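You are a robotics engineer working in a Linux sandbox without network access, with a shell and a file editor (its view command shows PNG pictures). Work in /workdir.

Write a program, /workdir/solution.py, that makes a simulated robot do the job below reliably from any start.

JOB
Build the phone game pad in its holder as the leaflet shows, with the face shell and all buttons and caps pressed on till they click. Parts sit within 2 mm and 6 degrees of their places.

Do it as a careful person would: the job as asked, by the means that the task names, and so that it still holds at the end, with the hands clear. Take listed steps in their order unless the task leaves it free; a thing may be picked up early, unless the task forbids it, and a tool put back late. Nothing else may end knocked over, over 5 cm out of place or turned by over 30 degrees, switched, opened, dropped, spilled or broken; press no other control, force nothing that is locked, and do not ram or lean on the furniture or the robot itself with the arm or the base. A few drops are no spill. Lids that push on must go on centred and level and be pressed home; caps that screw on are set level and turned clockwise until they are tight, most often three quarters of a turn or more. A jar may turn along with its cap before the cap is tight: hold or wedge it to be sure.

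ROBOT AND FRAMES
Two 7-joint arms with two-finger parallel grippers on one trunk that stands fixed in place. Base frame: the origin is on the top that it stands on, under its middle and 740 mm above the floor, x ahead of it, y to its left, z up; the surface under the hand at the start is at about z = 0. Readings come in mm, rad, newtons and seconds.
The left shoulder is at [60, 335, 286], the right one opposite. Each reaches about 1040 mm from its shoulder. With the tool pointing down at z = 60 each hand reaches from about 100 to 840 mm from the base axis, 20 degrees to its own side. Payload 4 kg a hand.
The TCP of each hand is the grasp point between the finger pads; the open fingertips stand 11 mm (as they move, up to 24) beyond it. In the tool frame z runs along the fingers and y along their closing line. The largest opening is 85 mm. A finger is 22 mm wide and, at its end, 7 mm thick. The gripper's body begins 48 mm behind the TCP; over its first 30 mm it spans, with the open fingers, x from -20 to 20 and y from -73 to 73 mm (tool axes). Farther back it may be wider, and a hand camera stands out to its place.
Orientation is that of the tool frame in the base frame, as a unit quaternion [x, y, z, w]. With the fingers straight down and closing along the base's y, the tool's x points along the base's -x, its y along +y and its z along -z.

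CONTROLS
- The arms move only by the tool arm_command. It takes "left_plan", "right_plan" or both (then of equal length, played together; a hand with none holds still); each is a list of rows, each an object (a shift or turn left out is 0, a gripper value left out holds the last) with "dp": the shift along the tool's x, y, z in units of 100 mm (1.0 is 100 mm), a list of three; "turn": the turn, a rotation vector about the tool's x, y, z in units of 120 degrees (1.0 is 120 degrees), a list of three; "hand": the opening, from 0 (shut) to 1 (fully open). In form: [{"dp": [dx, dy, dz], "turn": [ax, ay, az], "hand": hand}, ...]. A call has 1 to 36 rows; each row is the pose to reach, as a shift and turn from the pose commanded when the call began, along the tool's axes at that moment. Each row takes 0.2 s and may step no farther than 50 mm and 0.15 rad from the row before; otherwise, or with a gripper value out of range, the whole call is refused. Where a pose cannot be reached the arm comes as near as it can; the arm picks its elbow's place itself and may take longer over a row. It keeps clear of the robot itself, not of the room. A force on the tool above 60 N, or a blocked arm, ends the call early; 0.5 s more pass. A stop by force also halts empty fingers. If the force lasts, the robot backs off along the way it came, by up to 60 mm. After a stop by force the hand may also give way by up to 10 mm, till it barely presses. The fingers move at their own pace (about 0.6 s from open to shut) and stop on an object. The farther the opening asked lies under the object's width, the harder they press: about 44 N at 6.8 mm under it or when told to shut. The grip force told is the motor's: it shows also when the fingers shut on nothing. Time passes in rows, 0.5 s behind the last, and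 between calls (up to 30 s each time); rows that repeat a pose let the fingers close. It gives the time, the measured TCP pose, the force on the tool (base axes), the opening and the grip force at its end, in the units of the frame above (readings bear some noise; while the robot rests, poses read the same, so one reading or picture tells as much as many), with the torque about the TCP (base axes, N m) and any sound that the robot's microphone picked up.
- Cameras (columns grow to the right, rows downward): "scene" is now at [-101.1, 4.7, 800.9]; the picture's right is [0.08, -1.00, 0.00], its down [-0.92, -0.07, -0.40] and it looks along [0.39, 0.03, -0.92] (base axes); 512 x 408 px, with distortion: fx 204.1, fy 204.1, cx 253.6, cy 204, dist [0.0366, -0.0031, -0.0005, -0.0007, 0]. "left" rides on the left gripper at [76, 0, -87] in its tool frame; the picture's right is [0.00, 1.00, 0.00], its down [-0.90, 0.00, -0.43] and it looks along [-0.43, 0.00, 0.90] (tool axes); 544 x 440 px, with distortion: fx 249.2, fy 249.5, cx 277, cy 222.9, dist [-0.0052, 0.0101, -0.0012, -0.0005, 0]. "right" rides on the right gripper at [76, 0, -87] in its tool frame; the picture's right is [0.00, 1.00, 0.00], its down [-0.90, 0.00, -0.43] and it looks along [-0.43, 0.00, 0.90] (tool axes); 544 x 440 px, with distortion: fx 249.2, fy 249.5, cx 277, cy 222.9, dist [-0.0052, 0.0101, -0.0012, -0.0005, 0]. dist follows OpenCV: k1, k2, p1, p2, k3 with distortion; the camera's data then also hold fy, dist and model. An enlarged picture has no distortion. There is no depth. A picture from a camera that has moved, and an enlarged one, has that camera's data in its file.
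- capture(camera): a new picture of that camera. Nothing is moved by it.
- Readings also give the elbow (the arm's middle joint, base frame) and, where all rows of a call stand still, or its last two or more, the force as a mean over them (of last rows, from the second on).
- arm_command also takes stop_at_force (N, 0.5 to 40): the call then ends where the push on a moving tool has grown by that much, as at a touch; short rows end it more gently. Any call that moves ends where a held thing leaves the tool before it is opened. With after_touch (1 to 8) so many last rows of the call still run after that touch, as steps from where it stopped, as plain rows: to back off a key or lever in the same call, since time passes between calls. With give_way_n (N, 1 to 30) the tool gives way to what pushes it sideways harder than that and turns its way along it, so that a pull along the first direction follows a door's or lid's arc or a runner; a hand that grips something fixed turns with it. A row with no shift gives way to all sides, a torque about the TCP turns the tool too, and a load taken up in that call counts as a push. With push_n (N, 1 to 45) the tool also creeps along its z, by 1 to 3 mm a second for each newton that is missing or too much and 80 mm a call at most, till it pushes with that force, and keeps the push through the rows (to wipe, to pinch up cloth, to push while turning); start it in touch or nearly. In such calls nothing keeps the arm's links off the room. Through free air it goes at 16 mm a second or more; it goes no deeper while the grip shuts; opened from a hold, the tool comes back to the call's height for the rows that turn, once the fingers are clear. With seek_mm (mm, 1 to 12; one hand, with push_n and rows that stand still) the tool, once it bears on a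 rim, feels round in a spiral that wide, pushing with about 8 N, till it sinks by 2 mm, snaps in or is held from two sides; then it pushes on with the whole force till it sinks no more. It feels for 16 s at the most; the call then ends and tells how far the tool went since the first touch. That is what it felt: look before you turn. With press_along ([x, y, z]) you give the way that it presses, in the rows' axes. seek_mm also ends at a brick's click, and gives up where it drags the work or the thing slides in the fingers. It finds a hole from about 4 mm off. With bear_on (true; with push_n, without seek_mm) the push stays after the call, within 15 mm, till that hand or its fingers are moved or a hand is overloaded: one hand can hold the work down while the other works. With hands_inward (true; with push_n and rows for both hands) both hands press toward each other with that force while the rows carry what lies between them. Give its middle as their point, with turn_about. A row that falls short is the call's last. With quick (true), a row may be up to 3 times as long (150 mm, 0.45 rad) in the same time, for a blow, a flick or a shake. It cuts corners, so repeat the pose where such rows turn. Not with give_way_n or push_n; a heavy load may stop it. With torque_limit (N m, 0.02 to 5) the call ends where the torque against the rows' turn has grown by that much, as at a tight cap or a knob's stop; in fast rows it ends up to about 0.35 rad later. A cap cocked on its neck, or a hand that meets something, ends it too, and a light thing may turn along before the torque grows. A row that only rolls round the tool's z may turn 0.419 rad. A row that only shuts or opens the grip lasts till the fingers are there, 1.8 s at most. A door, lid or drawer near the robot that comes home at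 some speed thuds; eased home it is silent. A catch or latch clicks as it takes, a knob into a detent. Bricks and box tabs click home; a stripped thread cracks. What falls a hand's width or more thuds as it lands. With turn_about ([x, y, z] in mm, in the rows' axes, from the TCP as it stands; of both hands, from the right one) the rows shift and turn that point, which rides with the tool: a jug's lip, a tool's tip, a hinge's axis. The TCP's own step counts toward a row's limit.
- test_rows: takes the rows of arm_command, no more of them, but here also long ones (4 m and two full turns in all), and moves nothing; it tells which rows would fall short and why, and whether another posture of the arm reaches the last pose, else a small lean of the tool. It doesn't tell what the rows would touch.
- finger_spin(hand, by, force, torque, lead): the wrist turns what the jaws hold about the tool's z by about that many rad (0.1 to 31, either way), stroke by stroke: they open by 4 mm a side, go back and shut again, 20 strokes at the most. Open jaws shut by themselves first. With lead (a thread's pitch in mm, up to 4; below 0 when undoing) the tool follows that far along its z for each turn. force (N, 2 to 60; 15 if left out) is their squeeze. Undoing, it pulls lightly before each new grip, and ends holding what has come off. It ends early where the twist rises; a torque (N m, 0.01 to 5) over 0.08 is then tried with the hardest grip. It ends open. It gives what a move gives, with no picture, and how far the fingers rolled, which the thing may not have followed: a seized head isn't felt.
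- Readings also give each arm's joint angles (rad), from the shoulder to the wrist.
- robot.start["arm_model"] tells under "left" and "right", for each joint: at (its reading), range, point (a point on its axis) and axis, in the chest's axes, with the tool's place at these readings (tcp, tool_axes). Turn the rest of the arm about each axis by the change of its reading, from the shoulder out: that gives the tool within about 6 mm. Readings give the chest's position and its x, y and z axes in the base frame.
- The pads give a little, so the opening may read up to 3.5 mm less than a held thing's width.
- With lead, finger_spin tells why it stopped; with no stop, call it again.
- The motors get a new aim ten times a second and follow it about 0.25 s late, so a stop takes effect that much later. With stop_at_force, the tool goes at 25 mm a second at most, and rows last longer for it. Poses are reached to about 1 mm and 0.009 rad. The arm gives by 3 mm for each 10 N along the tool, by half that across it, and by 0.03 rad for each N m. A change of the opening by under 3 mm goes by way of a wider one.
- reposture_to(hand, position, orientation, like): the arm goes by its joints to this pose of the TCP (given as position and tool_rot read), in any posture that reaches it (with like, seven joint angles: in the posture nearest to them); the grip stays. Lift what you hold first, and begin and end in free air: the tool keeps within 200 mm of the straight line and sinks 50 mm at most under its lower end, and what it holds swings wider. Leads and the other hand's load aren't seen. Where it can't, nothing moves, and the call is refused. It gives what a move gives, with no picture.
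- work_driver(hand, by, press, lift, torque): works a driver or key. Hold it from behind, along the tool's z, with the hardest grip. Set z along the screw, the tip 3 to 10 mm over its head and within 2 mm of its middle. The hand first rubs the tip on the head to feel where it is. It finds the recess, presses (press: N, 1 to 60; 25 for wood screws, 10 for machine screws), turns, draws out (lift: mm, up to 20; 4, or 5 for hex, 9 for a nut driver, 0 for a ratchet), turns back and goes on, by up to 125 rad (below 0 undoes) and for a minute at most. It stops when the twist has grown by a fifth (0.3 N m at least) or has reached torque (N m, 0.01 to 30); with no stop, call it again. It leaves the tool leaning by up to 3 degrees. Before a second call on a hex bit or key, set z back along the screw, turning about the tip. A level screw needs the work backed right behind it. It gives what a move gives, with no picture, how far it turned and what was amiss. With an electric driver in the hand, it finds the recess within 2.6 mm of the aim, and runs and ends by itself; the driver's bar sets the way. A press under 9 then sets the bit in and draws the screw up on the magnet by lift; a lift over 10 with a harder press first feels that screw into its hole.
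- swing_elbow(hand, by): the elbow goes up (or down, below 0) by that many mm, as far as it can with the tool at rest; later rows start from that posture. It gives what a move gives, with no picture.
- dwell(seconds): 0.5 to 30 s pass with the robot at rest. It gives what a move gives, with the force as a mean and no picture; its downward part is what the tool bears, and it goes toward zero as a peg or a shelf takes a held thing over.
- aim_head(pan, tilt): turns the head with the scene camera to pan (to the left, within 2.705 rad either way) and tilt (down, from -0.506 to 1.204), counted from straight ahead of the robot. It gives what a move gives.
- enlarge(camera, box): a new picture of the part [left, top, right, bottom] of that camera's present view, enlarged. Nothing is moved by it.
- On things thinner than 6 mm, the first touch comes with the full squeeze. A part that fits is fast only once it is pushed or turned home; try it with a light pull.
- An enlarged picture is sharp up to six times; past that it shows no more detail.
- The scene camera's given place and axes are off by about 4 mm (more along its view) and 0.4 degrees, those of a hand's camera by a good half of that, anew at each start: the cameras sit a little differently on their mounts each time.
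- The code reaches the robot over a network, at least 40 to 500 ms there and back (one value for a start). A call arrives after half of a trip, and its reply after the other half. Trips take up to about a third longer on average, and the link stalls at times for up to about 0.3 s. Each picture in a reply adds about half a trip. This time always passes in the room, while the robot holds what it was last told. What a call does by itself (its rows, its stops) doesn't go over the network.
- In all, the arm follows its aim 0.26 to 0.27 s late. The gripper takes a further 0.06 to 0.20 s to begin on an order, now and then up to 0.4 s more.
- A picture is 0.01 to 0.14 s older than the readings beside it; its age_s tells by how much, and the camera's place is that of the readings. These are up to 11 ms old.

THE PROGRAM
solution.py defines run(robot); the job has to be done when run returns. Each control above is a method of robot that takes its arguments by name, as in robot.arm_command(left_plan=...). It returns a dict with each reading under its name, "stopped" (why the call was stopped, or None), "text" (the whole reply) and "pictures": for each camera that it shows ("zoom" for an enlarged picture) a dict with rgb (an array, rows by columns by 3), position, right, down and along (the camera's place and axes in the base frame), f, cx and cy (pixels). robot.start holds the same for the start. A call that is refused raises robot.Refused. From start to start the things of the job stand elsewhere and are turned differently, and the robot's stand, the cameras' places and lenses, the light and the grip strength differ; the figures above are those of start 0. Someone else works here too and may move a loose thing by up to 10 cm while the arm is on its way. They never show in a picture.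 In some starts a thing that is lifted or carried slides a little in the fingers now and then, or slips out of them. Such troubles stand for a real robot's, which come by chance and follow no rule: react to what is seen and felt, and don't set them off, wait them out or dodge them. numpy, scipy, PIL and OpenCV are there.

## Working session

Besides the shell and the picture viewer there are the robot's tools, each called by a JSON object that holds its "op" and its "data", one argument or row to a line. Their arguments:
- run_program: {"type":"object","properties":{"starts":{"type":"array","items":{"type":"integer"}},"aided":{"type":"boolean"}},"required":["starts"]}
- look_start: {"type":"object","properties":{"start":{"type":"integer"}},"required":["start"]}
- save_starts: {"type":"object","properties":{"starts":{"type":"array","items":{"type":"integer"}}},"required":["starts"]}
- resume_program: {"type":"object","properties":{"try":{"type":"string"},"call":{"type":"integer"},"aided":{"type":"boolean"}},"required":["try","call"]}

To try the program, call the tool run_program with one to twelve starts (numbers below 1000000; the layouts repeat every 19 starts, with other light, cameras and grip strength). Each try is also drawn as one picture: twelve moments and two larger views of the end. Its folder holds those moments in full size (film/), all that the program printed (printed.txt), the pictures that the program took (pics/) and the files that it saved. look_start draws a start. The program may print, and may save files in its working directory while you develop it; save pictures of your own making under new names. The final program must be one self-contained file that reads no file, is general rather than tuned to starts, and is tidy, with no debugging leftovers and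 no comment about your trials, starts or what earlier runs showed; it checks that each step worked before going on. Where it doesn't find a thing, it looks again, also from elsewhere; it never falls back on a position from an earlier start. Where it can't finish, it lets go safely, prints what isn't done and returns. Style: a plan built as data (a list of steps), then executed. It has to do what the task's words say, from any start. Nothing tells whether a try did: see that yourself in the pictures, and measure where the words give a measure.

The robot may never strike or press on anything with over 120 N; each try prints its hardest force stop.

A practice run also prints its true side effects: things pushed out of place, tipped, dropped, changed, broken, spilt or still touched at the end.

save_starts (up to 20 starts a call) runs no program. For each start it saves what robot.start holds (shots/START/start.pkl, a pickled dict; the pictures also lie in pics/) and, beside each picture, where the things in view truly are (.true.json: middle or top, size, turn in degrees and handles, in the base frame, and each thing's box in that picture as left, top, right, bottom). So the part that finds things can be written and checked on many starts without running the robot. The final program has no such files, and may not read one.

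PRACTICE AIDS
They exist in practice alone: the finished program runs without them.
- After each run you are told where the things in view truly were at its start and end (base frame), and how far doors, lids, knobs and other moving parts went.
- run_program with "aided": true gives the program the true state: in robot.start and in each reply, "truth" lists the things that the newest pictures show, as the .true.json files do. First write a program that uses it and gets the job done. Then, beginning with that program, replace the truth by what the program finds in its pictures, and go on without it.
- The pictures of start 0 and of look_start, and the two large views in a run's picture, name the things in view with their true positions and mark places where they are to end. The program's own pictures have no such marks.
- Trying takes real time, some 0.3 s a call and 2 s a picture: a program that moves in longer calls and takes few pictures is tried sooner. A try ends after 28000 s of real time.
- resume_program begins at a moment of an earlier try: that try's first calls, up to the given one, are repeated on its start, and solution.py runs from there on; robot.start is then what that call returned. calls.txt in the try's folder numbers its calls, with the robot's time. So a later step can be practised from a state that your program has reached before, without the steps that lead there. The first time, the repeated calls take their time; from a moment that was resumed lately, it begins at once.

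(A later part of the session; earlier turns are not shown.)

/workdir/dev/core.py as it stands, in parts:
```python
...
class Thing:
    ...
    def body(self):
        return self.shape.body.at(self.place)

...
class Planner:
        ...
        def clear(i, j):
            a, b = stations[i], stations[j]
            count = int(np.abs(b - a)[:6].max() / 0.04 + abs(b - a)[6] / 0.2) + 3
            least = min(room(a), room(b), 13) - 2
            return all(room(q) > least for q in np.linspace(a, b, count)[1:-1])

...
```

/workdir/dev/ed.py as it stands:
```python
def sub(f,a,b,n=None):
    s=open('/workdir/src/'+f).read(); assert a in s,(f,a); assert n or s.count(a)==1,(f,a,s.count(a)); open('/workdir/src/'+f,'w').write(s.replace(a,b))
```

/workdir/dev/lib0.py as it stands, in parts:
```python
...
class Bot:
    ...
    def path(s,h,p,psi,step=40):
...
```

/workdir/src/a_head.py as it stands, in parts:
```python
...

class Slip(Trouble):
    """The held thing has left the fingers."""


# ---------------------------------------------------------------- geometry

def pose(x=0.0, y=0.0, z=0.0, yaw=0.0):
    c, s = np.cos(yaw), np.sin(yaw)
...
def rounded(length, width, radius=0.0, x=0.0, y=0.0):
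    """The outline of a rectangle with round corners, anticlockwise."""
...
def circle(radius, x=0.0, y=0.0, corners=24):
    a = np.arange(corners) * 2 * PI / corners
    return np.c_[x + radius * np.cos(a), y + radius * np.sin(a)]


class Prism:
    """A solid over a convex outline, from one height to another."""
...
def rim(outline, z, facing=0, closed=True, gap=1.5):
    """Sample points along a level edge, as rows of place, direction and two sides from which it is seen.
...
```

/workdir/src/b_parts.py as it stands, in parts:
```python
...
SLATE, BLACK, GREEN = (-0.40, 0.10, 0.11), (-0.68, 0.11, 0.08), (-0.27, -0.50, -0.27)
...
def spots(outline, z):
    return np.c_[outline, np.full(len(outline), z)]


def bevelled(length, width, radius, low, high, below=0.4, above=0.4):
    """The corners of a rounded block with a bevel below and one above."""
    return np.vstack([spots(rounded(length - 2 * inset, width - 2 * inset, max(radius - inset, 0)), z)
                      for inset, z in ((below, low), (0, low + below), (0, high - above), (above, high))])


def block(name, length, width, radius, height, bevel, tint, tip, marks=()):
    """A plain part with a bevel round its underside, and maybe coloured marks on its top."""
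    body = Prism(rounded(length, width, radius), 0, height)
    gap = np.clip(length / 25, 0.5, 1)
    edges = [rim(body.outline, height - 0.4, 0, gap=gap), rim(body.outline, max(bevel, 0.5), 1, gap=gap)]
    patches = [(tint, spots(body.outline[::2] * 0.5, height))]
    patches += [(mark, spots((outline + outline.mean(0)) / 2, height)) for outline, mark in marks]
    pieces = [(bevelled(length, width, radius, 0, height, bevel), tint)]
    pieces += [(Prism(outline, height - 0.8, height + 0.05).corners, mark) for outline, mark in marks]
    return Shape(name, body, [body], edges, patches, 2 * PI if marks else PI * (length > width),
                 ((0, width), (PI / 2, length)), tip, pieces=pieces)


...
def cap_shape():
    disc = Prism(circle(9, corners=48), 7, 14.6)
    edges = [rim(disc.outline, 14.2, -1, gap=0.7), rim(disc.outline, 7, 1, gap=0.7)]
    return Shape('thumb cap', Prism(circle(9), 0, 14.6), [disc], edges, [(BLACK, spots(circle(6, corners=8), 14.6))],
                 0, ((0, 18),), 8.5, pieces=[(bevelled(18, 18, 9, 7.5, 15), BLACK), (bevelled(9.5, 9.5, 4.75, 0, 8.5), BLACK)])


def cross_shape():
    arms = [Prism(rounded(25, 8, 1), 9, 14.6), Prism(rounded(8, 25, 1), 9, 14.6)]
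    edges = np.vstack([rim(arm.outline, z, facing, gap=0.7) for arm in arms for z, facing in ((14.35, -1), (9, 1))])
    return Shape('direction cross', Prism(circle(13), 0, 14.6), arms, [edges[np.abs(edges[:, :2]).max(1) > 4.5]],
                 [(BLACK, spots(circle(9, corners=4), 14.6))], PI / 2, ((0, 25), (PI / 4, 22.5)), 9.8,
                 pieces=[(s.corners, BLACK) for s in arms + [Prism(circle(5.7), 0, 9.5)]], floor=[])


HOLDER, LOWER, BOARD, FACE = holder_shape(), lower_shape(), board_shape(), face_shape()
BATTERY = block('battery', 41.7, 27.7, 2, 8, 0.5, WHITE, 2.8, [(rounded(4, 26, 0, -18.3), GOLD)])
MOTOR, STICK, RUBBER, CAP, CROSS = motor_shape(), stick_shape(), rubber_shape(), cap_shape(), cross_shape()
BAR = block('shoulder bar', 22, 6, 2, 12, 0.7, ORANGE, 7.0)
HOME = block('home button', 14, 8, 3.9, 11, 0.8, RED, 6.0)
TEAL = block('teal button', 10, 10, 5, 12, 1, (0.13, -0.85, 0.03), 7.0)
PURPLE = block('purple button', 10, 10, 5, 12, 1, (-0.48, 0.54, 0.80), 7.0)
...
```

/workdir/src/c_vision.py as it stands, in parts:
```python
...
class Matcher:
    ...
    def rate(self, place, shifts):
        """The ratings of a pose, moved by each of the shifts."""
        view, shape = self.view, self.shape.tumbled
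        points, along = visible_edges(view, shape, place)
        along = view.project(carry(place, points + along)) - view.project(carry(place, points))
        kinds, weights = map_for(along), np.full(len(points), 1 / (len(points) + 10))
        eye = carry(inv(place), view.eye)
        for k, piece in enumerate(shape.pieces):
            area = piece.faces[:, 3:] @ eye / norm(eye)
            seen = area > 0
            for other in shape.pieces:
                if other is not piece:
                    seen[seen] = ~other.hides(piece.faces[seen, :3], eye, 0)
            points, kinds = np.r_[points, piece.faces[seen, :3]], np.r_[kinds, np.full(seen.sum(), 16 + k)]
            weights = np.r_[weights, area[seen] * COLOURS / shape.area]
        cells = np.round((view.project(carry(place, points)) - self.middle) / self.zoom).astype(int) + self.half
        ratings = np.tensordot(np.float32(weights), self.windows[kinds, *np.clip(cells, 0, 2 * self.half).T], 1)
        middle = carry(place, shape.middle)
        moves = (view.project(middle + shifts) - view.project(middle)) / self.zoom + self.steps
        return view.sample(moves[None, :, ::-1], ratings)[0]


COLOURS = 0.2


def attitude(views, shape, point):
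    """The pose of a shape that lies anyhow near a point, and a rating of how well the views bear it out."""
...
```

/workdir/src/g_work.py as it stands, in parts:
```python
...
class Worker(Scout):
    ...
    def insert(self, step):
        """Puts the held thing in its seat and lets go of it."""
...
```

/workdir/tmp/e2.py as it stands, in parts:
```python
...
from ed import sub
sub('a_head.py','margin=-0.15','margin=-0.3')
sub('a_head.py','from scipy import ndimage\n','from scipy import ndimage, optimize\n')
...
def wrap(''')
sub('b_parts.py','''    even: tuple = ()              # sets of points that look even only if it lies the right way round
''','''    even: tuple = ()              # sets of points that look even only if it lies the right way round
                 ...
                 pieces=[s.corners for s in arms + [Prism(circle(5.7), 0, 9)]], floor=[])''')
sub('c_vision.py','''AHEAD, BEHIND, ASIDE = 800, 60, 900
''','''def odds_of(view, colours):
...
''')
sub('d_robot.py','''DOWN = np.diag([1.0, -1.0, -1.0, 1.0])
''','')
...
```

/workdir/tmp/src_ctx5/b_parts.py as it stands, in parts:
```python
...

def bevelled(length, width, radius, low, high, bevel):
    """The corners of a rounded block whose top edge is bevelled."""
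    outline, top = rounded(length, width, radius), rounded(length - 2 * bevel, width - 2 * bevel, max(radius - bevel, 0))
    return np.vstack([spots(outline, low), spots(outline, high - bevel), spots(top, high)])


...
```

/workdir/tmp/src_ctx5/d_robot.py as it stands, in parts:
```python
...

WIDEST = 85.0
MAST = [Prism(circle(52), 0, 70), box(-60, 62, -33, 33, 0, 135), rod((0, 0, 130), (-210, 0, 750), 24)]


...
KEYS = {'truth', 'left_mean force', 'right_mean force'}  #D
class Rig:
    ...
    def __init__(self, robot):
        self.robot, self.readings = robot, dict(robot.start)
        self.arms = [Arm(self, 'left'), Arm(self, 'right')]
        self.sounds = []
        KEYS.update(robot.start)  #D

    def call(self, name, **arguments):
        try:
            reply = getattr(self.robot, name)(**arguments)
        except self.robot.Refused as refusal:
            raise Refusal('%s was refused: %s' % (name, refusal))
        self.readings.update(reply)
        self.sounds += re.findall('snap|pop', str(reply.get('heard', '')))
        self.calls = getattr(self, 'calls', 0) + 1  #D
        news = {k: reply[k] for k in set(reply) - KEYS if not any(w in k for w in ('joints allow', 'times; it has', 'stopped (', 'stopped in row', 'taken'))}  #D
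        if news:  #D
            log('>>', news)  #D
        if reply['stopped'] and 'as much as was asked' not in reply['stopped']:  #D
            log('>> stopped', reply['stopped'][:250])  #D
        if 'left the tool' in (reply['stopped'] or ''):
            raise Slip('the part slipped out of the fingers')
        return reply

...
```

```bash
cd /workdir && sed -n 271,530p src/g_work.py
```

```text
                and self.planner.approach_room(tool, grip.width, grip.opening, solids) > 0.5)

    def pick(self, thing, grip):
        """Takes a thing that has just been measured, and lifts it."""
        arm, tool, slack = grip.arm, self.planner.tool_at(thing, grip), 1.5 * thing.astray
        self.banned.append((arm, tool))
        arm.move(drawn_back(tool, 22), width=grip.opening)
        arm.settle(drawn_back(tool, 22))
        touched = arm.feel(tool, 4, 3)
        if not touched and norm((arm.tool - tool)[:3, 3]) > 0.9:
            touched = arm.feel(tool, 4)
        log('at grip', touched, untwist(inv(tool) @ arm.tool) * [1, 1, 1, 57, 57, 57], arm.read('ft_force'))  #D
        if norm((arm.tool - tool)[:3, 3]) > (1.4 + slack if touched else 2.5):
            raise Trouble('something is in the way of the fingers')
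        arm.open_to(grip.width - 7)
        log('shut', arm.width, arm.read('finger_force'), untwist(inv(tool) @ arm.tool) * [1, 1, 1, 57, 57, 57])  #D
        if not grip.width - 3.5 < arm.width < grip.width + 1.5 + slack:
            arm.open_to(grip.opening)
            raise Trouble('the fingers did not get the %s' % thing.shape.name)
        shift = untwist(inv(arm.tool) @ thing.place @ pose(yaw=grip.turn) @ grip.hold)
        self.held = thing, grip._replace(hold=grip.hold @ pose(-shift[0], 0, -shift[2]), turn=0.0)
        self.table.loose.remove(thing)
        self.banned.pop()
        arm.move(pose(z=12) @ arm.tool, 6)
        arm.move(drawn_back(tool))

    def slid(self):
        """How far the held thing has shifted in the fingers."""
        thing, grip = self.held
        place, corners = grip.arm.tool @ inv(grip.hold), thing.shape.body.corners
        view = grip.arm.look(carry(place, corners * 1.3))
        view.camera = grip.arm.tool @ grip.arm.mount
        seen, share = fit([view], thing.shape, place, (1, 1, 0, 0, 0, 0.03), (2, 1.2, 0.8, 0.5, 0.4))
        log('in hand', len(RECORD) - 1, untwist(inv(grip.arm.tool) @ seen @ grip.hold)[[0, 1, 5]] * [1, 1, 57], 'share', share, 'width', grip.arm.width)  #D
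        RECORD[-1] = RECORD[-1][:5] + (view.camera,) + RECORD[-1][6:] + (thing.shape.name, place)  #D
        return norm(carry(seen, corners) - carry(place, corners)).max() if share > 0.45 else np.inf

    def let_go(self, spare):
        thing, grip = self.held
        self.held = None
        grip.arm.open_to(grip.width + spare)

    def set_down(self, step):
        """Sets the held thing down on a free part of the mat."""
        thing, grip = self.held
        arm, place = grip.arm, self.planner.free_place(thing, grip, step)
        tool = place @ grip.hold
        log('set down', place[:3, 3], 'tilt', np.degrees(tilt_of(place)), 'lean', 180 - np.degrees(tilt_of(tool)))  #D
        self.travel(arm, pose(z=25) @ drawn_back(tool, 40))
        arm.move(pose(z=14) @ tool)
        arm.feel(pose(z=-6) @ tool, 2.5, 1.2)
        log('on mat', (arm.tool - tool)[:3, 3], arm.read('ft_force'))  #D
        middle = carry(arm.tool @ inv(grip.hold), thing.shape.middle)
        self.let_go(8)
        self.table.loose.append(Thing(thing.shape, pose(*middle[:2], 0, yaw_of(place)), doubtful=thing.astray))
        arm.move(drawn_back(arm.tool, 10), 5)
        arm.move(pose(z=25) @ drawn_back(tool, 40))

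    def rescue(self, thing, step):
        """Takes a thing that is astray and stands it on the mat, or turns it toward that."""
        grip = self.planner.stray_grip(thing, self.banned)
        if not grip:
            self.banned = []
            raise Trouble('no hand can get at the fallen %s' % thing.shape.name)
        log('stray grip', grip.arm.side, self.planner.tool_at(thing, grip)[:3, 3], 'width', grip.width, grip.opening, 'lean', 180 - np.degrees(tilt_of(thing.place @ grip.hold)))  #D
        self.travel(grip.arm, drawn_back(self.planner.tool_at(thing, grip)))
        self.pick(thing, grip)
        self.set_down(step)

    def insert(self, step):
        """Puts the held thing in its seat and lets go of it."""
        def proud():
            return (arm.tool - tool)[2, 3] > step.let_go + max(1.3, 0.25 * step.depth)

        def lean_on():
            arm.move(drawn_back(arm.tool, -2.5), 1)
            log('leant', untwist(inv(tool) @ arm.tool) * [1, 1, 1, 57, 57, 57], arm.read('ft_force'))  #D

        thing, grip = self.held
        arm, seat = grip.arm, self.table.seat(step)
        tool = arm.holder @ seat @ grip.hold
        tool = pose(*getattr(self, 'test', (0, 0))) @ tool  #D
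        self.travel(arm, drawn_back(tool, 40))
        if self.slid() > 2:
            raise Trouble('the %s has slid in the fingers' % thing.shape.name)
        deep = thing.shape.tip + fingertip(grip.width) - grip.hold[2, 3]
        arm.settle(drawn_back(tool, step.depth + 4))
        log('over seat', untwist(inv(tool) @ arm.tool) * [1, 1, 1, 57, 57, 57])  #D
        self.rig.sounds = []
        touched = arm.feel(drawn_back(tool, step.let_go + deep if step.let_go else -4), 8, 1.5)
        log('in seat', touched, untwist(inv(tool) @ arm.tool) * [1, 1, 1, 57, 57, 57], arm.read('ft_force'), 'deep', deep)  #D
        for remedy in (lean_on, arm.seek, lean_on):
            if proud():
                remedy()
        if proud():
            raise Trouble('the %s does not go in' % thing.shape.name)
        if apart(arm.tool, tool) > 0.7 and not step.press:
            arm.aim = arm.tool
            arm.settle(pose(z=(arm.tool - tool)[2, 3]) @ tool, 0.5)
            log('centred', untwist(inv(tool) @ arm.tool) * [1, 1, 1, 57, 57, 57], arm.read('ft_force'))  #D
        self.table.built[step] = seat
        self.let_go(3.5)
        arm.move(drawn_back(arm.tool, 10), 5)
        arm.move(drawn_back(tool, 40))

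    def press(self, arm, step):
        """Presses a part with the shut fingers; tells whether it has clicked."""
        def clicked():
            return self.rig.sounds.count('snap') > self.rig.sounds.count('pop')

        top = arm.holder @ self.table.built[step] @ pose(z=step.shape.height + fingertip(0))
        top = pose(*top[:3, 3], yaw_of(arm.tool)) @ DOWN
        arm.open_to(0)
        arm.settle(drawn_back(top, 10), 0.6)
        for force in (step.press, 2 * step.press):
            arm.feel(top @ pose(z=0.4 * force + 2), force, 1)
            log('press', force, untwist(inv(top) @ arm.tool)[:3], arm.read('ft_force'))  #D
            if clicked() or (arm.tool - top)[2, 3] > 4.5:
                break
        arm.move(drawn_back(top, 40))
        return clicked()

    def sits(self, arm, step):
        """Looks whether a step's part is in its place."""
        shape, place = step.shape, arm.holder @ self.table.built[step]
        view = arm.look(carry(place, shape.body.corners * (1 + 14 / shape.radius)))
        seen, share = fit([view], shape, place, UPRIGHT, (2, 1.2, 0.8, 0.5, 0.4))
        log('placed', len(RECORD) - 1, untwist(inv(place) @ seen)[[0, 1, 5]] * [1, 1, 57], share)  #D
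        RECORD[-1] += (shape.name, place)  #D
        good = share > 0.5 and apart(seen, place) < 1.9 and abs(wrap(yaw_of(seen) - yaw_of(place))) < 0.09
        if good and shape.large:
            self.table.built[step] = inv(arm.holder) @ seen
        return good

    def take_back(self, step):
        """Counts a step as not done, and finds out how its part lies."""
        seat = self.table.holder @ self.table.built.pop(step)
        self.track(step.shape, carry(seat, step.shape.middle), near=True)

    def review(self):
        """Looks whether the parts that lie open and loose on the pad are still in their places."""
        for step in list(self.table.built)[::-1]:
            if step.press or step.shape.large:
                break
            point = (self.table.holder @ self.table.built[step])[:3, 3]
            for arm in sorted(self.rig.arms, key=lambda a: norm(point[:2] - a.base)):
                tool = self.planner.viewpoint(arm, point, 90, arm.bearing(point) + np.array([0, 1, -1]))
                if tool is not None:
                    self.travel(arm, tool)
                    arm.open_to(WIDEST)
                    if not self.sits(arm, step):
                        return self.take_back(step)
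                    break
        self.shaken = False

    def fit_in(self, step):
        """Puts the held thing in its seat, presses it on if it has to click, and checks it."""
        arm = self.held[1].arm
        self.insert(step)
        clicked = not step.press or self.press(arm, step)
        arm.open_to(WIDEST if step.shape.large else 40)
        if not (self.sits(arm, step) or step.press) or not clicked:
            print('TAKE BACK', clicked)  #D
            self.take_back(step)

    def advance(self):
        """Does the next thing that brings the plan on."""
        table, pending = self.table, self.table.pending()
        things = self.find(pending[0].shape)
        for thing, step in product(table.loose, pending):
            if thing.astray and thing.shape is step.shape:
                return self.rescue(thing, step)
        for thing in things:
            if thing.doubtful:
                table.loose.remove(thing)
                return self.track(thing.shape, carry(thing.place, thing.shape.middle), near=True)
        if self.shaken:
            return self.review()
        thing, grip, direct = self.choose(things, pending[0])
        if self.approach(thing, grip):
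            self.pick(thing, grip)
            (self.fit_in if direct else self.set_down)(pending[0])

    def recover(self, trouble):
        """Gets the hands free and clear after something went wrong, and finds out how things lie."""
        thing, grip = self.held or (None, None)
        if thing and isinstance(trouble, Slip):
            log('SLIP at', grip.arm.tool[:3, 3], self.rig.readings['clock'])  #D
            self.let_go(10)
        for arm in self.rig.arms:
            if arm.tool[2, 3] < 95:
                arm.move(pose(z=95 - arm.tool[2, 3]) @ arm.tool, 8)
        if self.held:
            self.set_down(next(step for step in self.table.pending() if step.shape is thing.shape))
        elif thing:
            self.shaken |= apart(grip.arm.tool, self.table.holder) < 130 + thing.shape.radius
            self.track(thing.shape, grip.arm.tool[:3, 3])
        else:
            for stray in [t for t in self.table.loose if t.astray]:
                self.table.loose.remove(stray)
                self.track(stray.shape, carry(stray.place, stray.shape.middle), near=True)
            self.survey()

    def work(self):
        """Does the steps of the plan in their order."""
        tries, trouble = Counter(), None
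        while self.table.pending():
            step = self.table.pending()[0]
            self.checkpoint(step, tries)  #D
            tries[step] += 1
            if tries[step] > 25:
                raise trouble or Trouble('the %s does not come to its place' % step.shape.name)
            try:
                if trouble:
                    self.recover(trouble)
                    trouble = None
                self.advance()
            except Trouble as error:
                trouble = error
                print('TROUBLE', error)  #D

    def checkpoint(self, step, tries):  #D
        if not tries[step]:  #D
            import state  #D
            state.save(globals(), self, PLAN.index(step))  #D
            print('---', PLAN.index(step), step.shape.name, self.rig.readings['clock'], 'call', self.rig.calls)  #D

    def finish(self):
        """Sets down what is still held and takes the hands clear."""
        if self.held:
            try:
                self.recover(None)
            except Trouble:
                if self.held:
                    arm = self.held[1].arm
                    arm.feel(pose(z=-arm.tool[2, 3]) @ arm.tool, 3, 5)
                    self.let_go(10)
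                    arm.move(drawn_back(arm.tool))
        for arm in self.rig.arms:
            self.park(arm)


def run(robot):
    worker = Worker(Rig(robot))
    for stage in (lambda: (worker.set_up(), worker.work()), worker.finish):
        try:
            stage()
        except Trouble as trouble:
            print('Stopped:', trouble)
    left = worker.table.pending() if worker.table else PLAN
    print('Not done: ' + ', '.join(step.shape.name for step in left) if left else 'The game pad is built.')
```

```bash
cd /workdir && cat dev/t_case.py && cat tmp/exp_drop.py && ls data/cases | tr '\n' ' ' && cat dev/ed.py && cat tmp/prof.py | head -60
```

```text
"""t_case.py RUNPREFIX [-w] [idx..] : offline examine of saved cases; sheet in tmp/rec.png"""
import os; os.environ['OMP_NUM_THREADS']=os.environ['OPENBLAS_NUM_THREADS']='1'
import sys,pickle,glob,time; sys.path.insert(0,'/workdir/dev')
from rec import *
import core
cv2.setNumThreads(1)
LOG=[]; core.log=lambda *w: LOG.append(w)
def unpack(ds):
    out=[]
    for d in ds:
        p=Prism.__new__(Prism); vars(p).update(d); out.append(p)
    return out
def cases(run):
    out=[]
    for f in sorted(glob.glob(f'/workdir/data/cases/{run}*.pkl')):
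        for k,c in enumerate(pickle.load(open(f,'rb'))): c['id']=f.split('/')[-1][:-4]+':%d'%k; out.append(c)
    return out
def views_of(c,odds=True):
    shape=SH[c['shape']]; vs=[]
    for d in c['views']:
        cam=d['camera']; v=View({'rgb':cv2.imdecode(d['rgb'],1),'right':cam[:3,0],'down':cam[:3,1],'along':cam[:3,2],'position':cam[:3,3],'f':d['f'],'cx':d['centre'][0],'cy':d['centre'][1]})
        v.blockers=unpack(d['blockers'])
        if odds:
            known=silhouette(v,v.blockers[:4]+unpack(c['dis']))
            v.odds={t:np.minimum(o,2-2*np.float32(known)) for t,o in odds_of(v,shape,c['mat'],np.array(c['point'],float)).items()}
        vs.append(v)
    return vs
N=170
def pic(v,shape,place,odds=False):
    im=(255*(v.rgb/255.)**0.75).astype(np.uint8)
    if odds: im=np.repeat(np.uint8((np.max(list(v.odds.values()),0)+2)*63)[...,None],3,2)
    if place is None: return cv2.resize(im,(N,N),interpolation=cv2.INTER_AREA)
    c=v.project(carry(place,shape.middle)); r=int(v.scale(place[:3,3])*(shape.size*1.1+2))
    im=cv2.resize(cv2.getRectSubPix(im,(2*r,2*r),tuple(map(float,c))),(N,N),interpolation=cv2.INTER_AREA)
    f=lambda p:np.int32(((v.project(carry(place,p))-c+r)*N/2/r-0.5)*16)
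    if not odds:
        for u in f(visible_edges(v,shape.tumbled,place)[0]): cv2.circle(im,tuple(u),6,(255,255,255),-1,cv2.LINE_AA,4)
        a,b=f([[0,0,shape.height],[0,0,shape.height+4]]); cv2.line(im,tuple(a),tuple(b),(0,255,255),1,cv2.LINE_AA,4)
    return im
def work(c):
    shape=SH[c['shape']]; t=time.time(); vs=views_of(c); LOG.clear()
    ps=gather(vs,shape,c['point'],c['reach'],unpack(c['fixed'])); t1=time.time()
    place,m=max((attitude(vs,shape,p) for p in ps),key=lambda f:f[1],default=(None,0))
    tr=c['truth'][0][1:] if c['truth'] else None
    out=[c['id'],shape.name[:8],len(vs),'R%d'%c['reach'],LOG[0][1]]
    if place is not None:
        mid=carry(place,shape.middle); tilt=np.degrees(tilt_of(place))
        out+=['m %.2f'%m,'tilt %.0f'%tilt,'low %.1f'%carry(place,shape.points)[:,2].min(),[l[1] for l in LOG[1:] if abs(l[1][1:].max()-m)<1e-6][0],'others',[round(float(l[1][1:].max()),2) for l in LOG[1:] if abs(l[1][1:].max()-m)>1e-6]]
        if tr: out+=['| err %.1f'%norm(mid-tr[0]),'true',tr[2],'BAD' if norm(mid-tr[0])>3 or abs(tilt-tr[2])>15 else '']
    else: out+=['NONE',tr]
    print(*out,'t %.0f+%.0f'%(t1-t,time.time()-t1),flush=True)
    if not vs: return [np.zeros((N,N,3),np.uint8)]*4
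    return [pic(v,shape,place) for v in (vs*3)[:3]]+[pic(vs[0],shape,place,True)]
def show(ims):
    ims=ims[:72]; ims+=[ims[0]*0]*(-len(ims)%8)
    cv2.imwrite('/workdir/tmp/rec.png',np.vstack([np.hstack(ims[i:i+8]) for i in range(0,len(ims),8)])[...,::-1])
if __name__=='__main__':
    C=cases(sys.argv[1]); ids=[a for a in sys.argv[2:] if a[0]!='-']
    C=[c for c in C if (any(c['id'].endswith(i) for i in ids) if ids else (c['reach']>100)==('-w' in sys.argv))]
    from multiprocessing import Pool
    show(sum(Pool(2).map(work,C,1),[]))


def experiment(w, first):
    import pickle, traceback, os
    cases, table, rig = [], w.table, w.rig
    n = int(os.getcwd().split('start')[-1])
    rng = np.random.default_rng(n)
    pack = lambda ss: [dict(vars(s)) for s in ss]
    def shoot(shape, point, reach, tag):
        truths = {}
        olook = Arm.look
        def look(arm, pts):
            v = olook(arm, pts)
            for t in rig.readings.get('truth', []): truths[(t['name'], tuple(t['centre']))] = t
            return v
        Arm.look = look
        views = w.views_round(shape, point, reach)
        Arm.look = olook
        arm = [a for a in rig.arms if np.abs(a.joints - a.parked).max() > 0.05][0]
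        for t in rig.call('capture', camera=arm.side).get('truth', []): truths[(t['name'], tuple(t['centre']))] = t
        name = 'play button' if shape in (TEAL, PURPLE, YELLOW, PINK) else shape.name
        known = [carry(t.place, t.shape.middle) for t in table.loose] + [carry(table.holder @ p, s.shape.middle) for s, p in table.built.items()]
        c = sorted([t for t in truths.values() if name in t['name'] and min(norm(np.array(known) - t['centre'])) > 6], key=lambda t: norm(np.array(t['centre']) - point))
        c = [(t['name'], t['centre'], t.get('yaw'), t.get('tilt')) for t in c[:2]]
        log('truth', tag, reach, c[:1])
        cases.append(dict(shape=shape.name, point=point, reach=reach, mat=arm.mat, truth=c, tag=tag, holder=table.holder, built=[(PLAN.index(s), p) for s, p in table.built.items()], fixed=pack(table.fixed(True)), dis=pack(table.distractions()),
                          views=[dict(rgb=v.rgb, camera=v.camera, f=v.f, centre=v.centre, blockers=pack(v.blockers)) for v in views]))
        return c[0] if c else None
    stage, over, rest = [(1, (MOTOR, BATTERY), (STICK, STICK, MOTOR, RUBBER, CROSS, CAP, BAR, HOME, TEAL)),
                         (5, (STICK, RUBBER), (STICK, CROSS, CAP, BAR, HOME, PINK, YELLOW)),
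                         (10, (TEAL, BAR, CAP), (CROSS, HOME, PURPLE)),
                         (10, (CROSS, HOME, YELLOW), (CAP, BAR, PINK)),
                         (0, (STICK, CAP), (STICK, MOTOR, MOTOR, BATTERY, RUBBER, CROSS, BAR, BAR, HOME, PURPLE, YELLOW)),
                         (2, (MOTOR, BOARD), (STICK, STICK, MOTOR, RUBBER, CROSS, CAP, TEAL, FACE))][n % 6]
    trouble = None
    for _ in range(40):
        if len(table.built) >= stage: break
        try:
            if trouble: w.recover(trouble); trouble = None
            w.advance()
        except Trouble as e:
            trouble = e; print('TROUBLE', e)
    done = []
    for k, shape in enumerate(rest + over):
        try:
            print('=====', shape.name)
            step = next(s for s in PLAN if s.shape is shape)
            for _ in range(3):
                thing = min((t for t in table.loose if t.shape is shape and t not in done), key=lambda t: apart(t.place, table.holder))
                grip = w.planner.any_grip(thing, [])
                if w.approach(thing, grip): break
            w.pick(thing, grip)
            grip = w.held[1]
            if k < len(rest):
                tool = w.planner.free_place(thing, grip, step) @ grip.hold
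                tool = pose(z=rng.uniform(70, 110)) @ tool
            else:
                tool = pose(*carry(table.holder, [rng.uniform(-60, 60), rng.uniform(-25, 25), 0])[:2], 115, grip.arm.bearing(table.holder[:, 3]) + rng.uniform(-1, 1)) @ DOWN
            a = rng.uniform(0, 6.28)
            for amount in (0.1 if shape.large else 0.45, 0.2, 0):
                tilted = tool @ twist([0, 0, 0, amount * np.cos(a), amount * np.sin(a), 0])
                if grip.arm.posture(tilted) is not None: break
            w.travel(grip.arm, tilted)
            w.let_go(20)
            point = tool[:3, 3] * [1, 1, 0] + [0, 0, 10 if k < len(rest) else 25]
            t = shoot(shape, point, 110, 'mat' if k < len(rest) else 'pad')
            if t:
                if not shape.large:
                    shoot(shape, np.array(t[1]) + rng.normal(0, 1.5, 3), shape.radius + 14, 'mat' if k < len(rest) else 'pad')
                thing = Thing(shape, pose(*t[1], np.radians(t[2] or 0)) @ pose(*-shape.middle))
                table.loose.append(thing); done.append(thing)
        except Exception as e:
            print('ERR', repr(e), traceback.format_exc()[-400:])
            if w.held:
                w.let_go(10)
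            for arm in w.rig.arms:
                if arm.tool[2, 3] < 95:
                    arm.move(pose(z=95 - arm.tool[2, 3]) @ arm.tool, 8)
    pickle.dump(cases, open('cases.pkl', 'wb'))
    print('.' * 3000)
016_20.pkl 016_21.pkl 016_22.pkl 016_23.pkl 016_24.pkl 016_25.pkl 017_20.pkl 017_21.pkl 017_23.pkl 017_25.pkl def sub(f,a,b,n=None):
    s=open('/workdir/src/'+f).read(); assert a in s,(f,a); assert n or s.count(a)==1,(f,a,s.count(a)); open('/workdir/src/'+f,'w').write(s.replace(a,b))
import sys; sys.path.insert(0,'/workdir/dev')
from t_case import *
np.set_printoptions(precision=0,linewidth=200)
D={'home':(14,8,3.9),'bar':(22,6,2),'button':(10,10,5)}
for c in sorted(cases('01'),key=lambda c:c['shape'][-8:]):
    k=[k for k in D if k in c['shape']]
    if c['reach']>100 or not k: continue
    l,w,r=D[k[0]]; sh=SH[c['shape']]; vs=views_of(c); ps=gather(vs,sh,c['point'],c['reach'],unpack(c['fixed']))
    if not len(ps): continue
    place,m=attitude(vs,sh,ps[0]); t=np.degrees(tilt_of(place))
    if m<.6 or 20<t<160: continue
    if t>90: place=place@pose(*sh.middle)@DOWN@pose(*-sh.middle)
    place=pose(*carry(place,sh.middle)[:2],0,yaw_of(place))
    row=[]
    for d in np.arange(0,2,.125):
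        e=rim(rounded(l-2*d,w-2*d,max(r-d,0)),sh.height,gap=.5); tot=[]
        for v in vs:
            uv=v.project(carry(place,e[:,:3])); tt=v.project(carry(place,e[:,:3]+.3*e[:,3:6]))-uv; n=tt[:,::-1]*[1,-1]/norm(tt)[:,None]; sm=v.smoothed(.7)
            a,b=(v.sample((uv+k*n)[None],sm)[0] for k in (-.6,.6)); tot.append(norm(a-b)/(norm(a+b)/2+20))
        row.append(np.mean(np.sqrt(np.concatenate(tot)))**2*1000)
    print(c['id'].ljust(9),sh.name[:6],str(c['truth'][0][3] if c['id'][:3]=='017' else 0).ljust(3),np.array(row).astype(int))
```

```bash
cd /workdir && cat dev/t_dry.py dev/t_stray.py dev/t_cal.py dev/rec.py dev/state.py; ls runs | tr '\n' ' '; du -sh runs data tmp; df -h . | tail -1; nproc; free -g | head -2
```

```text
from fake import *
import core,time
SH={s.name:s for s in INV}
def make(i,verbose=False):
    mat,tall,holder,stands,loose,unseen=pickle.load(open(f'data/world{i}.pkl','rb'))
    W=Worker(Rig(Fake(i))); T=Table.__new__(Table); T.mat,T.tall,T.holder,T.stands,T.unseen=mat,tall,holder,stands,unseen; T.built={};T.mistaken=[];T.upset=set()
    T.loose=[Thing(SH[n],P) for n,P in loose]; W.table=T; W.planner=Planner(W.rig,T); rig=W.rig; W.clock=clock=[0]
    def swing(a,q,t):
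        clock[0]+=np.abs(q-a.joints).max()/.4+1; rig.readings[a.side+'_joint angles']=q; setp(a,t)
    def setp(a,t): a.aim=t; rig.readings[a.side+'_position']=t[:3,3]; rig.readings[a.side+'_tool_rot']=Rotation.from_matrix(t[:3,:3]).as_quat()
    def send(a,poses,width=None,**k):
        clock[0]+=.2*len(poses)+.7; q=a.posture(poses[-1]); 
        if q is not None: rig.readings[a.side+'_joint angles']=q
        setp(a,poses[-1])
        if width is not None: rig.readings[a.side+'_grip_width']=width+(7 if W.held is None and getattr(W,'closing',0) else 0)
    Arm.swing=swing; Arm.send=send; W.inspect=lambda a,t:True; W.slid=lambda:0; W.sits=lambda a,s:True; W.press=lambda a,s:True
    op=W.pick
    def pick(t,g):
        W.closing=1; op(t,g); W.closing=0
    W.pick=pick
    core.log=(lambda *w:print(*w) if w[0] in('grip','set down','stray grip') else 0) if verbose else (lambda *w:None)
    for a in rig.arms: a.holder=holder
    for a in rig.arms:
        a.parked=W.planner.waiting_posture(a); swing(a,a.parked,a.forward(a.parked)[0])
    return W
def dry(i,verbose=False):
    W=make(i,verbose); T=W.table; ev=[]; ch=W.choose
    def choose(th,step):
        t,g,d=ch(th,step); tilt=np.degrees(np.arccos(-g.hold[2,2]))
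        ev.append(g.arm.side[0].upper()+('' if d else '*%s(t%d)'%(t.shape.name[:5],tilt))+('' if g.opening-g.width>9 else '!')); return t,g,d
    W.choose=choose; t0=time.time()
    while T.pending():
        st=T.pending()[0]
        try: W.advance()
        except Trouble as e: ev.append('[FAIL %s: %s]'%(st.shape.name,e)); W.held=None; T.built[st]=T.seat(st)
    print(i,'sim %d s cpu %d s'%(W.clock[0],time.time()-t0),' '.join(ev),flush=True)
if __name__=='__main__':
    v='-v' in sys.argv
    for i in [int(a) for a in sys.argv[1:] if a!='-v']: dry(i,v)
from t_dry import *
rng=np.random.default_rng(0)
for i in map(int,sys.argv[1:]):
    for shape,turn,tilt in ((TEAL,0,90),(BAR,PI/2,90),(CAP,0,63),(CROSS,PI/4,55),(STICK,0,90),(MOTOR,0,90),(HOME,PI/2,180)):
        W=make(i,True); T=W.table; t=next(t for t in T.loose if t.shape is shape); T.loose.remove(t)
        P=pose(*t.place[:2,3],0,rng.uniform(0,6.28))@lean(np.radians(tilt))@pose(yaw=turn)
        t=T.thing_at(shape,pose(z=-carry(P,shape.points)[:,2].min())@P); T.loose.append(t); t0=time.time()
        print('--',i,shape.name,t.place[:2,3])
        try: W.rescue(t,next(s for s in PLAN if s.shape is shape))
        except Trouble as e: print('FAIL',e)
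        print('   cpu %.1f'%(time.time()-t0),[a.joints for a in W.rig.arms if np.abs(a.joints-a.parked).max()>.05])
import sys; sys.path.insert(0,'/workdir/dev')
from rec import *
import time,re
for run in sys.argv[1:]:
    R=load(run); txt=open('/workdir/runs/%s/printed.txt'%run).read()
    m=re.search(r'calibrated \[.*?\] \[.*?\] \[(.*?)\]',txt); hx,hy=map(float,m.group(1).split())
    for side in ('right','left'):
        rs=[r for r in R[:12] if r[0]==side and len(r)==8][:6]
        if len(rs)<3: continue
        views=[view_of(r) for r in rs]; tools=[r[1] for r in rs]
        slope = np.vstack([np.c_[tool[:3, :3], np.eye(3, 2)] for tool in tools])
        gaps = np.concatenate([(tool - view.told)[:3, 3] for tool, view in zip(tools, views)])
        off = pose(*np.linalg.lstsq(slope, gaps, rcond=None)[0][3:])
        for v in views: v.camera=v.told=off@v.told
        t=time.time()
        c,h,sh=calibrate(views,HOLDER,pose(hx+5,hy-6,0,-PI/2+0.015),(20,20,0,0,0,0.1))
        print(run,side,untwist(c)*[1,1,1,1e3,1e3,1e3],h[:2,3],np.degrees(yaw_of(h)).round(2),sh,round(time.time()-t,1))
"""rec.py RUN idx... : sheet of recorded views with the expected shape drawn"""
import sys,pickle; sys.path.insert(0,'/workdir/dev')
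from core import *
from show import sheet
SH={s.name:s for s in (LOWER,BOARD,FACE,BATTERY,MOTOR,STICK,RUBBER,CAP,CROSS,BAR,HOME,TEAL,PURPLE,YELLOW,PINK,HOLDER)}
def load(run):
    import glob
    return pickle.load(open(glob.glob(f'/workdir/runs/{run}*/record.pkl')[0],'rb'))
def view_of(r):
    side,tool,width,rgb,told,cam,f,c=r[:8]
    v=View({'rgb':rgb,'right':cam[:3,0],'down':cam[:3,1],'along':cam[:3,2],'position':cam[:3,3],'f':f,'cx':c[0],'cy':c[1]})
    v.told=told; v.blockers=[s.at(tool) for s in hand_model(round(width)).solids]; return v
def draw(im,v,shape,place,col=(255,0,0)):
    p,_=visible_edges(v,shape,place)
    for u in v.project(carry(place,p)): cv2.circle(im,tuple(np.int32(u*16)),10,col,-1,cv2.LINE_AA,4)
if __name__=='__main__':
    R=load(sys.argv[1]); ims=[]
    raw='-r' in sys.argv
    for k in [int(a) for a in sys.argv[2:] if a[0]!='-']:
        r=R[k]; v=view_of(r); im=(255*(v.rgb/255.)**0.8).astype(np.uint8)
        if len(r)>8 and not raw: draw(im,v,SH[r[8]],r[9])
        cv2.putText(im,str(k),(4,16),0,.6,(255,255,0),2); ims.append(im)
    sheet(ims,'/workdir/tmp/rec.png',3 if len(ims)>4 else 2)
import pickle,os,io
NS={}
def lookup(name): return NS[name]
def step(k): return NS['PLAN'][k]
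class P(pickle.Pickler):
    def reducer_override(s,o):
        if isinstance(o,type) and NS.get(o.__name__) is o and o.__module__ not in ('collections','numpy','builtins') and not o.__module__.startswith('scipy'): return lookup,(o.__name__,)
        if type(o) is NS['Shape']: return lookup,([k for k,v in NS.items() if v is o][0],)
        if type(o) is NS['Step']: return step,(NS['PLAN'].index(o),)
        if type(o).__name__=='Robot': return lookup,('ROBOT',)
        return NotImplemented
def key(r): return open('/workdir/dev/resume.txt').read().strip()
def save(ns,worker,extra):
    NS.update(ns)
    keep=worker.rig.readings; worker.rig.readings={k:v for k,v in keep.items() if k!='pictures'}
    with open('state%s.pkl'%extra,'wb') as f: P(f).dump((worker,extra))
    worker.rig.readings=keep
def load(ns,robot,path=None):
    NS.update(ns); NS['ROBOT']=robot
    return pickle.load(open(path or key(robot.start),'rb'))
002_start0 004_start0 005_start0 006_start16 007_start0 007_start1 007_start2 007_start3 007_start4 007_start5 007_start6 007_start7 007_start8 007_start9 008_start10 008_start11 008_start12 008_start13 008_start14 008_start15 008_start16 008_start17 008_start18 009_start0 010_start0 011_start0 012_start0 012_start3 013_start0 014_start0 015_start20 015_start21 015_start22 015_start23 015_start24 015_start25 016_start20 016_start21 016_start22 016_start23 016_start24 016_start25 017_start20 017_start21 017_start22 017_start23 017_start24 017_start25 986M	runs
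347M	data
42M	tmp
/dev/vda        252G  2.9G   79G   4% /
2
               total        used        free      shared  buff/cache   available
Mem:               3           0           3           0           0           3
```

```bash
cd /workdir && cp -r src tmp/src_ctx6
cat > tmp/e1.py <<'EOF'
import sys; sys.path.insert(0,'/workdir/dev')
from ed import sub
sub('a_head.py','''class Slip(Trouble):
    """The held thing has left the fingers."""
''','''class Slip(Trouble):
    """The held thing has left the fingers."""


class Overdue(Exception):
    """The time allowed for the job has run out."""
''')
sub('d_robot.py','''        self.sounds = []
        KEYS''','''        self.sounds = []
        self.deadline = robot.start['clock'] + PATIENCE
        KEYS''')
sub('d_robot.py','''    def call(self, name, **arguments):
        try:''','''    def call(self, name, **arguments):
        if self.readings['clock'] > self.deadline:
            raise Overdue('the job takes too long')
        try:''')
sub('d_robot.py','''WIDEST = 85.0
''','''WIDEST = 85.0
PATIENCE = 3000.0                 # the seconds after which the job is given up
''')
sub('g_work.py','''        """Sets down what is still held and takes the hands clear."""
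''','''        """Sets down what is still held and takes the hands clear."""
        self.rig.deadline = self.rig.readings['clock'] + 200
''')
sub('g_work.py','''        except Trouble as trouble:
            print('Stopped:', trouble)''','''        except (Trouble, Overdue) as trouble:
            print('Stopped:', trouble)''')
sub('b_parts.py','''def bevelled(length, width, radius, low, high, below=0.4, above=0.4):
    """The corners of a rounded block with a bevel below and one above."""
    return np.vstack([spots(rounded(length - 2 * inset, width - 2 * inset, max(radius - inset, 0)), z)
                      for inset, z in ((below, low), (0, low + below), (0, high - above), (above, high))])
''','''def bevelled(length, width, radius, low, high, bevel):
    """The corners of a rounded block with a bevel round its underside."""
    return np.vstack([spots(rounded(length - 2 * inset, width - 2 * inset, max(radius - inset, 0)), z)
                      for inset, z in ((bevel, low), (0, low + bevel), (0, high))])
''')
sub('b_parts.py','''rim(body.outline, height - 0.4, 0, gap=gap), rim(body.outline, max(bevel, 0.5), 1, gap=gap)]''','''rim(body.outline, height, 0, gap=gap), rim(body.outline, bevel, 1, gap=gap)]''')
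sub('b_parts.py','''pieces=[(bevelled(18, 18, 9, 7.5, 15), BLACK), (bevelled(9.5, 9.5, 4.75, 0, 8.5), BLACK)])''','''pieces=[(bevelled(17.9, 17.9, 8.95, 7.5, 14.6, 0.7), BLACK), (Prism(circle(4.5), 0, 8.5).corners, BLACK)])''')
sub('b_parts.py','''arms = [Prism(rounded(25, 8, 1), 9, 14.6), Prism(rounded(8, 25, 1), 9, 14.6)]''','''arms = [Prism(rounded(24.6, 8.1, 1), 9.2, 14.6), Prism(rounded(8.1, 24.6, 1), 9.2, 14.6)]''')
sub('b_parts.py','''((14.35, -1), (9, 1))''','''((14.45, -1), (9.2, 1))''')
sub('b_parts.py','''Prism(circle(5.7), 0, 9.5)''','''Prism(circle(5.6), 0, 9.7)''')
sub('b_parts.py',"""41.7, 27.7, 2, 8, 0.5,""","""41.7, 27.7, 2, 7.6, 0.5,""")
sub('b_parts.py',"""22, 6, 2, 12, 0.7,""","""22, 6.2, 2.2, 11.6, 0.75,""")
sub('b_parts.py',"""14, 8, 3.9, 11, 0.8,""","""13.8, 7.8, 3.7, 10.8, 0.85,""")
sub('b_parts.py',"""10, 10, 5, 12, 1,""","""10, 10, 5, 11.6, 0.9,""",4)
sub('c_vision.py','''COLOURS = 0.2


''','')
sub('c_vision.py','''area[seen] * COLOURS / shape.area''','''0.2 * area[seen] / shape.area''')
EOF
python3 tmp/e1.py && ./build.sh && time python3 dev/t_case.py 017 2>&1 | cut -c1-230
```

```text
017_20:3 home but 3 R21 [1.27] m 0.93 tilt 179 low 0.6 [0.98 0.93 0.91 0.92] others [] | err 0.9 true 180  t 0+1
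017_20:1 directio 3 R27 [1.35] m 0.76 tilt 1 low -0.1 [0.77 0.76 0.44 0.44] others [] | err 0.8 true 0  t 0+2
017_20:6 shoulder 3 R25 [1.17] m 0.92 tilt 84 low 19.4 [1.09 0.92 0.88 0.89] others [] | err 0.7 true 82  t 0+1
017_20:8 thumb ca 3 R23 [1.33] m 0.79 tilt 90 low 0.1 [0.83 0.79 0.47 0.49] others [] | err 0.7 true 90  t 0+1
017_21:1 thumb ca 3 R23 [1.62] m 1.00 tilt 1 low -0.3 [1.04 1.   0.51 0.52] others [] | err 1.0 true 0  t 0+1
017_21:5 pink but 3 R19 [1.51] m 0.94 tilt 88 low 0.6 [1.04 0.94 0.85 0.87] others [] | err 1.2 true 90  t 0+1
017_21:3 shoulder 3 R25 [1.24] m 0.94 tilt 92 low -0.2 [1.05 0.94 0.91 0.91] others [] | err 0.6 true 90  t 0+1
017_21:9 yellow b 3 R19 [1.39] m 1.00 tilt 90 low 11.9 [1.03 1.   0.9  0.92] others [] | err 1.0 true 90  t 0+1
017_23:1 stick mo 3 R24 [1.12] m 0.70 tilt 2 low 0.1 [0.78 0.7  0.49 0.49] others [] | err 0.7 true 0  t 0+1
017_21:7 directio 3 R27 [1.65 0.65] m 0.74 tilt 58 low -0.1 [0.71 0.74 0.35 0.35] others [0.47] | err 0.8 true 58  t 0+4
017_23:3 stick mo 3 R24 [1.01] m 0.72 tilt 1 low -0.1 [0.73 0.72 0.43 0.43] others [] | err 0.7 true 0  t 0+1
017_23:7 directio 3 R27 [1.09] m 0.72 tilt 59 low 0.3 [0.84 0.72 0.35 0.35] others [] | err 1.0 true 58  t 0+2
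017_23:5 rumble m 3 R27 [0.87] m 0.69 tilt 95 low -0.2 [0.67 0.69 0.43 0.33] others [] | err 0.4 true 90  t 0+3
017_23:9 thumb ca 3 R23 [1.32] m 0.79 tilt 61 low 0.5 [0.79 0.79 0.44 0.45] others [] | err 1.0 true 63  t 0+1
017_23:11 teal but 3 R19 [1.33] m 0.78 tilt 178 low 1.1 [0.94 0.77 0.78 0.77] others [] | err 1.2 true 180  t 0+1
017_25:1 stick mo 3 R24 [1.08] m 0.79 tilt 1 low 0.5 [0.79 0.79 0.5  0.5 ] others [] | err 0.7 true 0  t 0+1
017_25:3 directio 3 R27 [1.04] m 0.75 tilt 57 low -0.2 [0.72 0.75 0.42 0.42] others [] | err 0.6 true 58  t 0+2
017_25:5 thumb ca 3 R23 [0.97] m 0.83 tilt 90 low -0.0 [0.76 0.83 0.47 0.47] others [] | err 0.5 true 90  t 0+1
017_25:7 shoulder 3 R25 [0.71] m 0.98 tilt 1 low 0.0 [1.06 0.98 0.84 0.84] others [] | err 0.4 true 0  t 0+1
017_23:14 rumble m 3 R27 [1.31 0.44] m 0.70 tilt 94 low 12.5 [0.81 0.7  0.48 0.38] others [0.45] | err 0.9 true 90  t 0+7
017_25:9 home but 3 R21 [1.51] m 0.99 tilt 92 low 0.3 [0.97 0.99 0.91 0.93] others [] | err 0.5 true 90  t 0+1
017_25:15 contact  3 R30 [0.91] m 0.86 tilt 1 low 23.5 [1.08 0.86 0.86 0.86] others [] | err 0.3 true 0  t 0+1
017_25:13 stick mo 3 R24 [0.84 0.28] m 0.76 tilt 2 low 22.8 [0.8  0.76 0.42 0.43] others [0.41] | err 0.4 true 2  t 0+2
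real	0m24.483s
user	0m46.022s
sys	0m0.479s
```

```bash
cd /workdir && time python3 dev/t_case.py 017 -w 2>&1 | cut -c1-230
```

```text
017_20:2 home but 3 R110 [1.26] m 0.97 tilt 1 low -1.1 [1.02 0.97 0.91 0.91] others [] | err 2.0 true 180 BAD t 1+1
017_20:0 directio 3 R110 [1.33] m 0.81 tilt 1 low -0.1 [0.78 0.81 0.46 0.46] others [] | err 1.1 true 0  t 1+2
017_20:4 teal but 3 R110 [0.36 0.3 ] m 0.87 tilt 64 low 18.8 [0.84 0.87 0.82 0.84] others [0.86] t 1+1
017_20:5 shoulder 3 R110 [1.13] m 0.96 tilt 80 low 18.4 [1.1  0.96 0.93 0.93] others [] | err 1.4 true 82  t 1+1
017_20:7 thumb ca 3 R110 [1.13 0.47] m 0.86 tilt 88 low -0.5 [0.8  0.86 0.52 0.53] others [0.47] | err 1.1 true 90  t 1+2
017_21:0 thumb ca 3 R110 [1.53 0.86 0.56] m 0.99 tilt 1 low -0.2 [0.96 0.99 0.48 0.47] others [0.51, 0.46] | err 0.8 true 0  t 1+3
017_21:2 shoulder 3 R110 [1.41] m 1.05 tilt 89 low -0.1 [1.09 1.05 1.02 1.02] others [] | err 0.8 true 90  t 1+1
017_21:4 pink but 3 R110 [1.6] m 0.87 tilt 85 low -0.6 [1.04 0.87 0.83 0.86] others [] | err 0.6 true 90  t 1+1
017_21:8 yellow b 3 R110 [1.4] m 0.93 tilt 91 low 12.5 [1.07 0.93 0.87 0.89] others [] | err 1.2 true 90  t 1+1
017_21:6 directio 3 R110 [0.39 0.32 0.26 0.14] m 0.72 tilt 59 low 0.4 [0.6  0.72 0.35 0.35] others [0.38, 0.35] | err 1.4 true 58  t 1+6
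017_23:0 stick mo 3 R110 [0.77 0.76 0.75 0.45] m 0.85 tilt 1 low -0.9 [0.82 0.85 0.54 0.54] others [0.52, 0.45] | err 0.9 true 0  t 2+3
017_23:2 stick mo 3 R110 [0.87] m 0.80 tilt 3 low -0.9 [0.74 0.8  0.54 0.54] others [] | err 0.5 true 0  t 2+1
017_23:6 directio 3 R110 [0.94 0.43 0.4 ] m 0.73 tilt 59 low -0.4 [0.74 0.73 0.32 0.36] others [0.43, 0.46] | err 0.3 true 58  t 1+5
017_23:8 thumb ca 3 R110 [1.23] m 0.88 tilt 62 low -0.4 [0.79 0.88 0.49 0.49] others [] | err 0.2 true 63  t 1+1
017_23:4 rumble m 3 R110 [0.93 0.48 0.37] m 0.80 tilt 88 low -0.4 [0.74 0.8  0.54 0.41] others [0.45, 0.51] | err 0.5 true 90  t 2+9
017_23:10 teal but 3 R110 [1.35] m 0.98 tilt 1 low -0.7 [1.04 0.98 0.95 0.95] others [] | err 1.0 true 180 BAD t 1+1
017_23:12 face she 3 R110 [0.95] m 0.52 tilt 7 low -12.5 [0.69 0.52 0.47] others [] | err 10.4 true 0 BAD t 1+1
017_23:13 rumble m 3 R110 [0.95] m 0.81 tilt 89 low 11.5 [0.81 0.81 0.54 0.39] others [] | err 0.4 true 90  t 2+3
017_23:15 circuit  3 R110 [0.56] m 0.85 tilt 15 low -0.5 [0.75 0.85 0.65] others [] | err 2.3 true 14  t 1+1
017_25:0 stick mo 3 R110 [0.23 0.21 0.15 0.14] m 0.46 tilt 90 low 28.7 [0.42 0.46 0.34 0.35] others [0.39, 0.44] | err 149.6 true 0 BAD t 2+5
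017_25:2 directio 3 R110 [0.78 0.68 0.44 0.41] m 0.77 tilt 58 low -0.4 [0.66 0.77 0.41 0.42] others [0.51, 0.44] | err 0.5 true 58  t 2+8
017_25:4 thumb ca 3 R110 [0.52 0.49 0.32] m 0.48 tilt 125 low -0.4 [ 0.47  0.48 -1.   -1.  ] others [0.43, 0.41] | err 6.6 true 90 BAD t 3+3
017_25:6 shoulder 3 R110 [1.01] m 1.06 tilt 1 low 0.1 [1.1  1.06 0.95 0.95] others [] | err 0.4 true 0  t 2+2
017_25:8 home but 3 R110 [1.48] m 0.97 tilt 91 low 0.1 [0.97 0.97 0.92 0.94] others [] | err 0.7 true 90  t 2+1
017_25:10 pink but 3 R110 [1.44] m 0.89 tilt 1 low -0.7 [1.03 0.89 0.88 0.88] others [] t 2+1
017_25:11 yellow b 3 R110 [1.36] m 1.02 tilt 1 low 0.3 [1.09 1.02 0.96 0.96] others [] t 2+1
017_25:14 contact  3 R110 [0.9] m 0.99 tilt 1 low 23.4 [1.1  0.99 0.99 0.99] others [] | err 0.2 true 0  t 2+1
017_25:12 stick mo 3 R110 [0.74 0.31 0.28] m 0.82 tilt 0 low 23.0 [0.8  0.82 0.49 0.49] others [0.45, 0.47] | err 0.6 true 2  t 2+4
real	0m58.874s
user	1m47.990s
sys	0m4.150s
```

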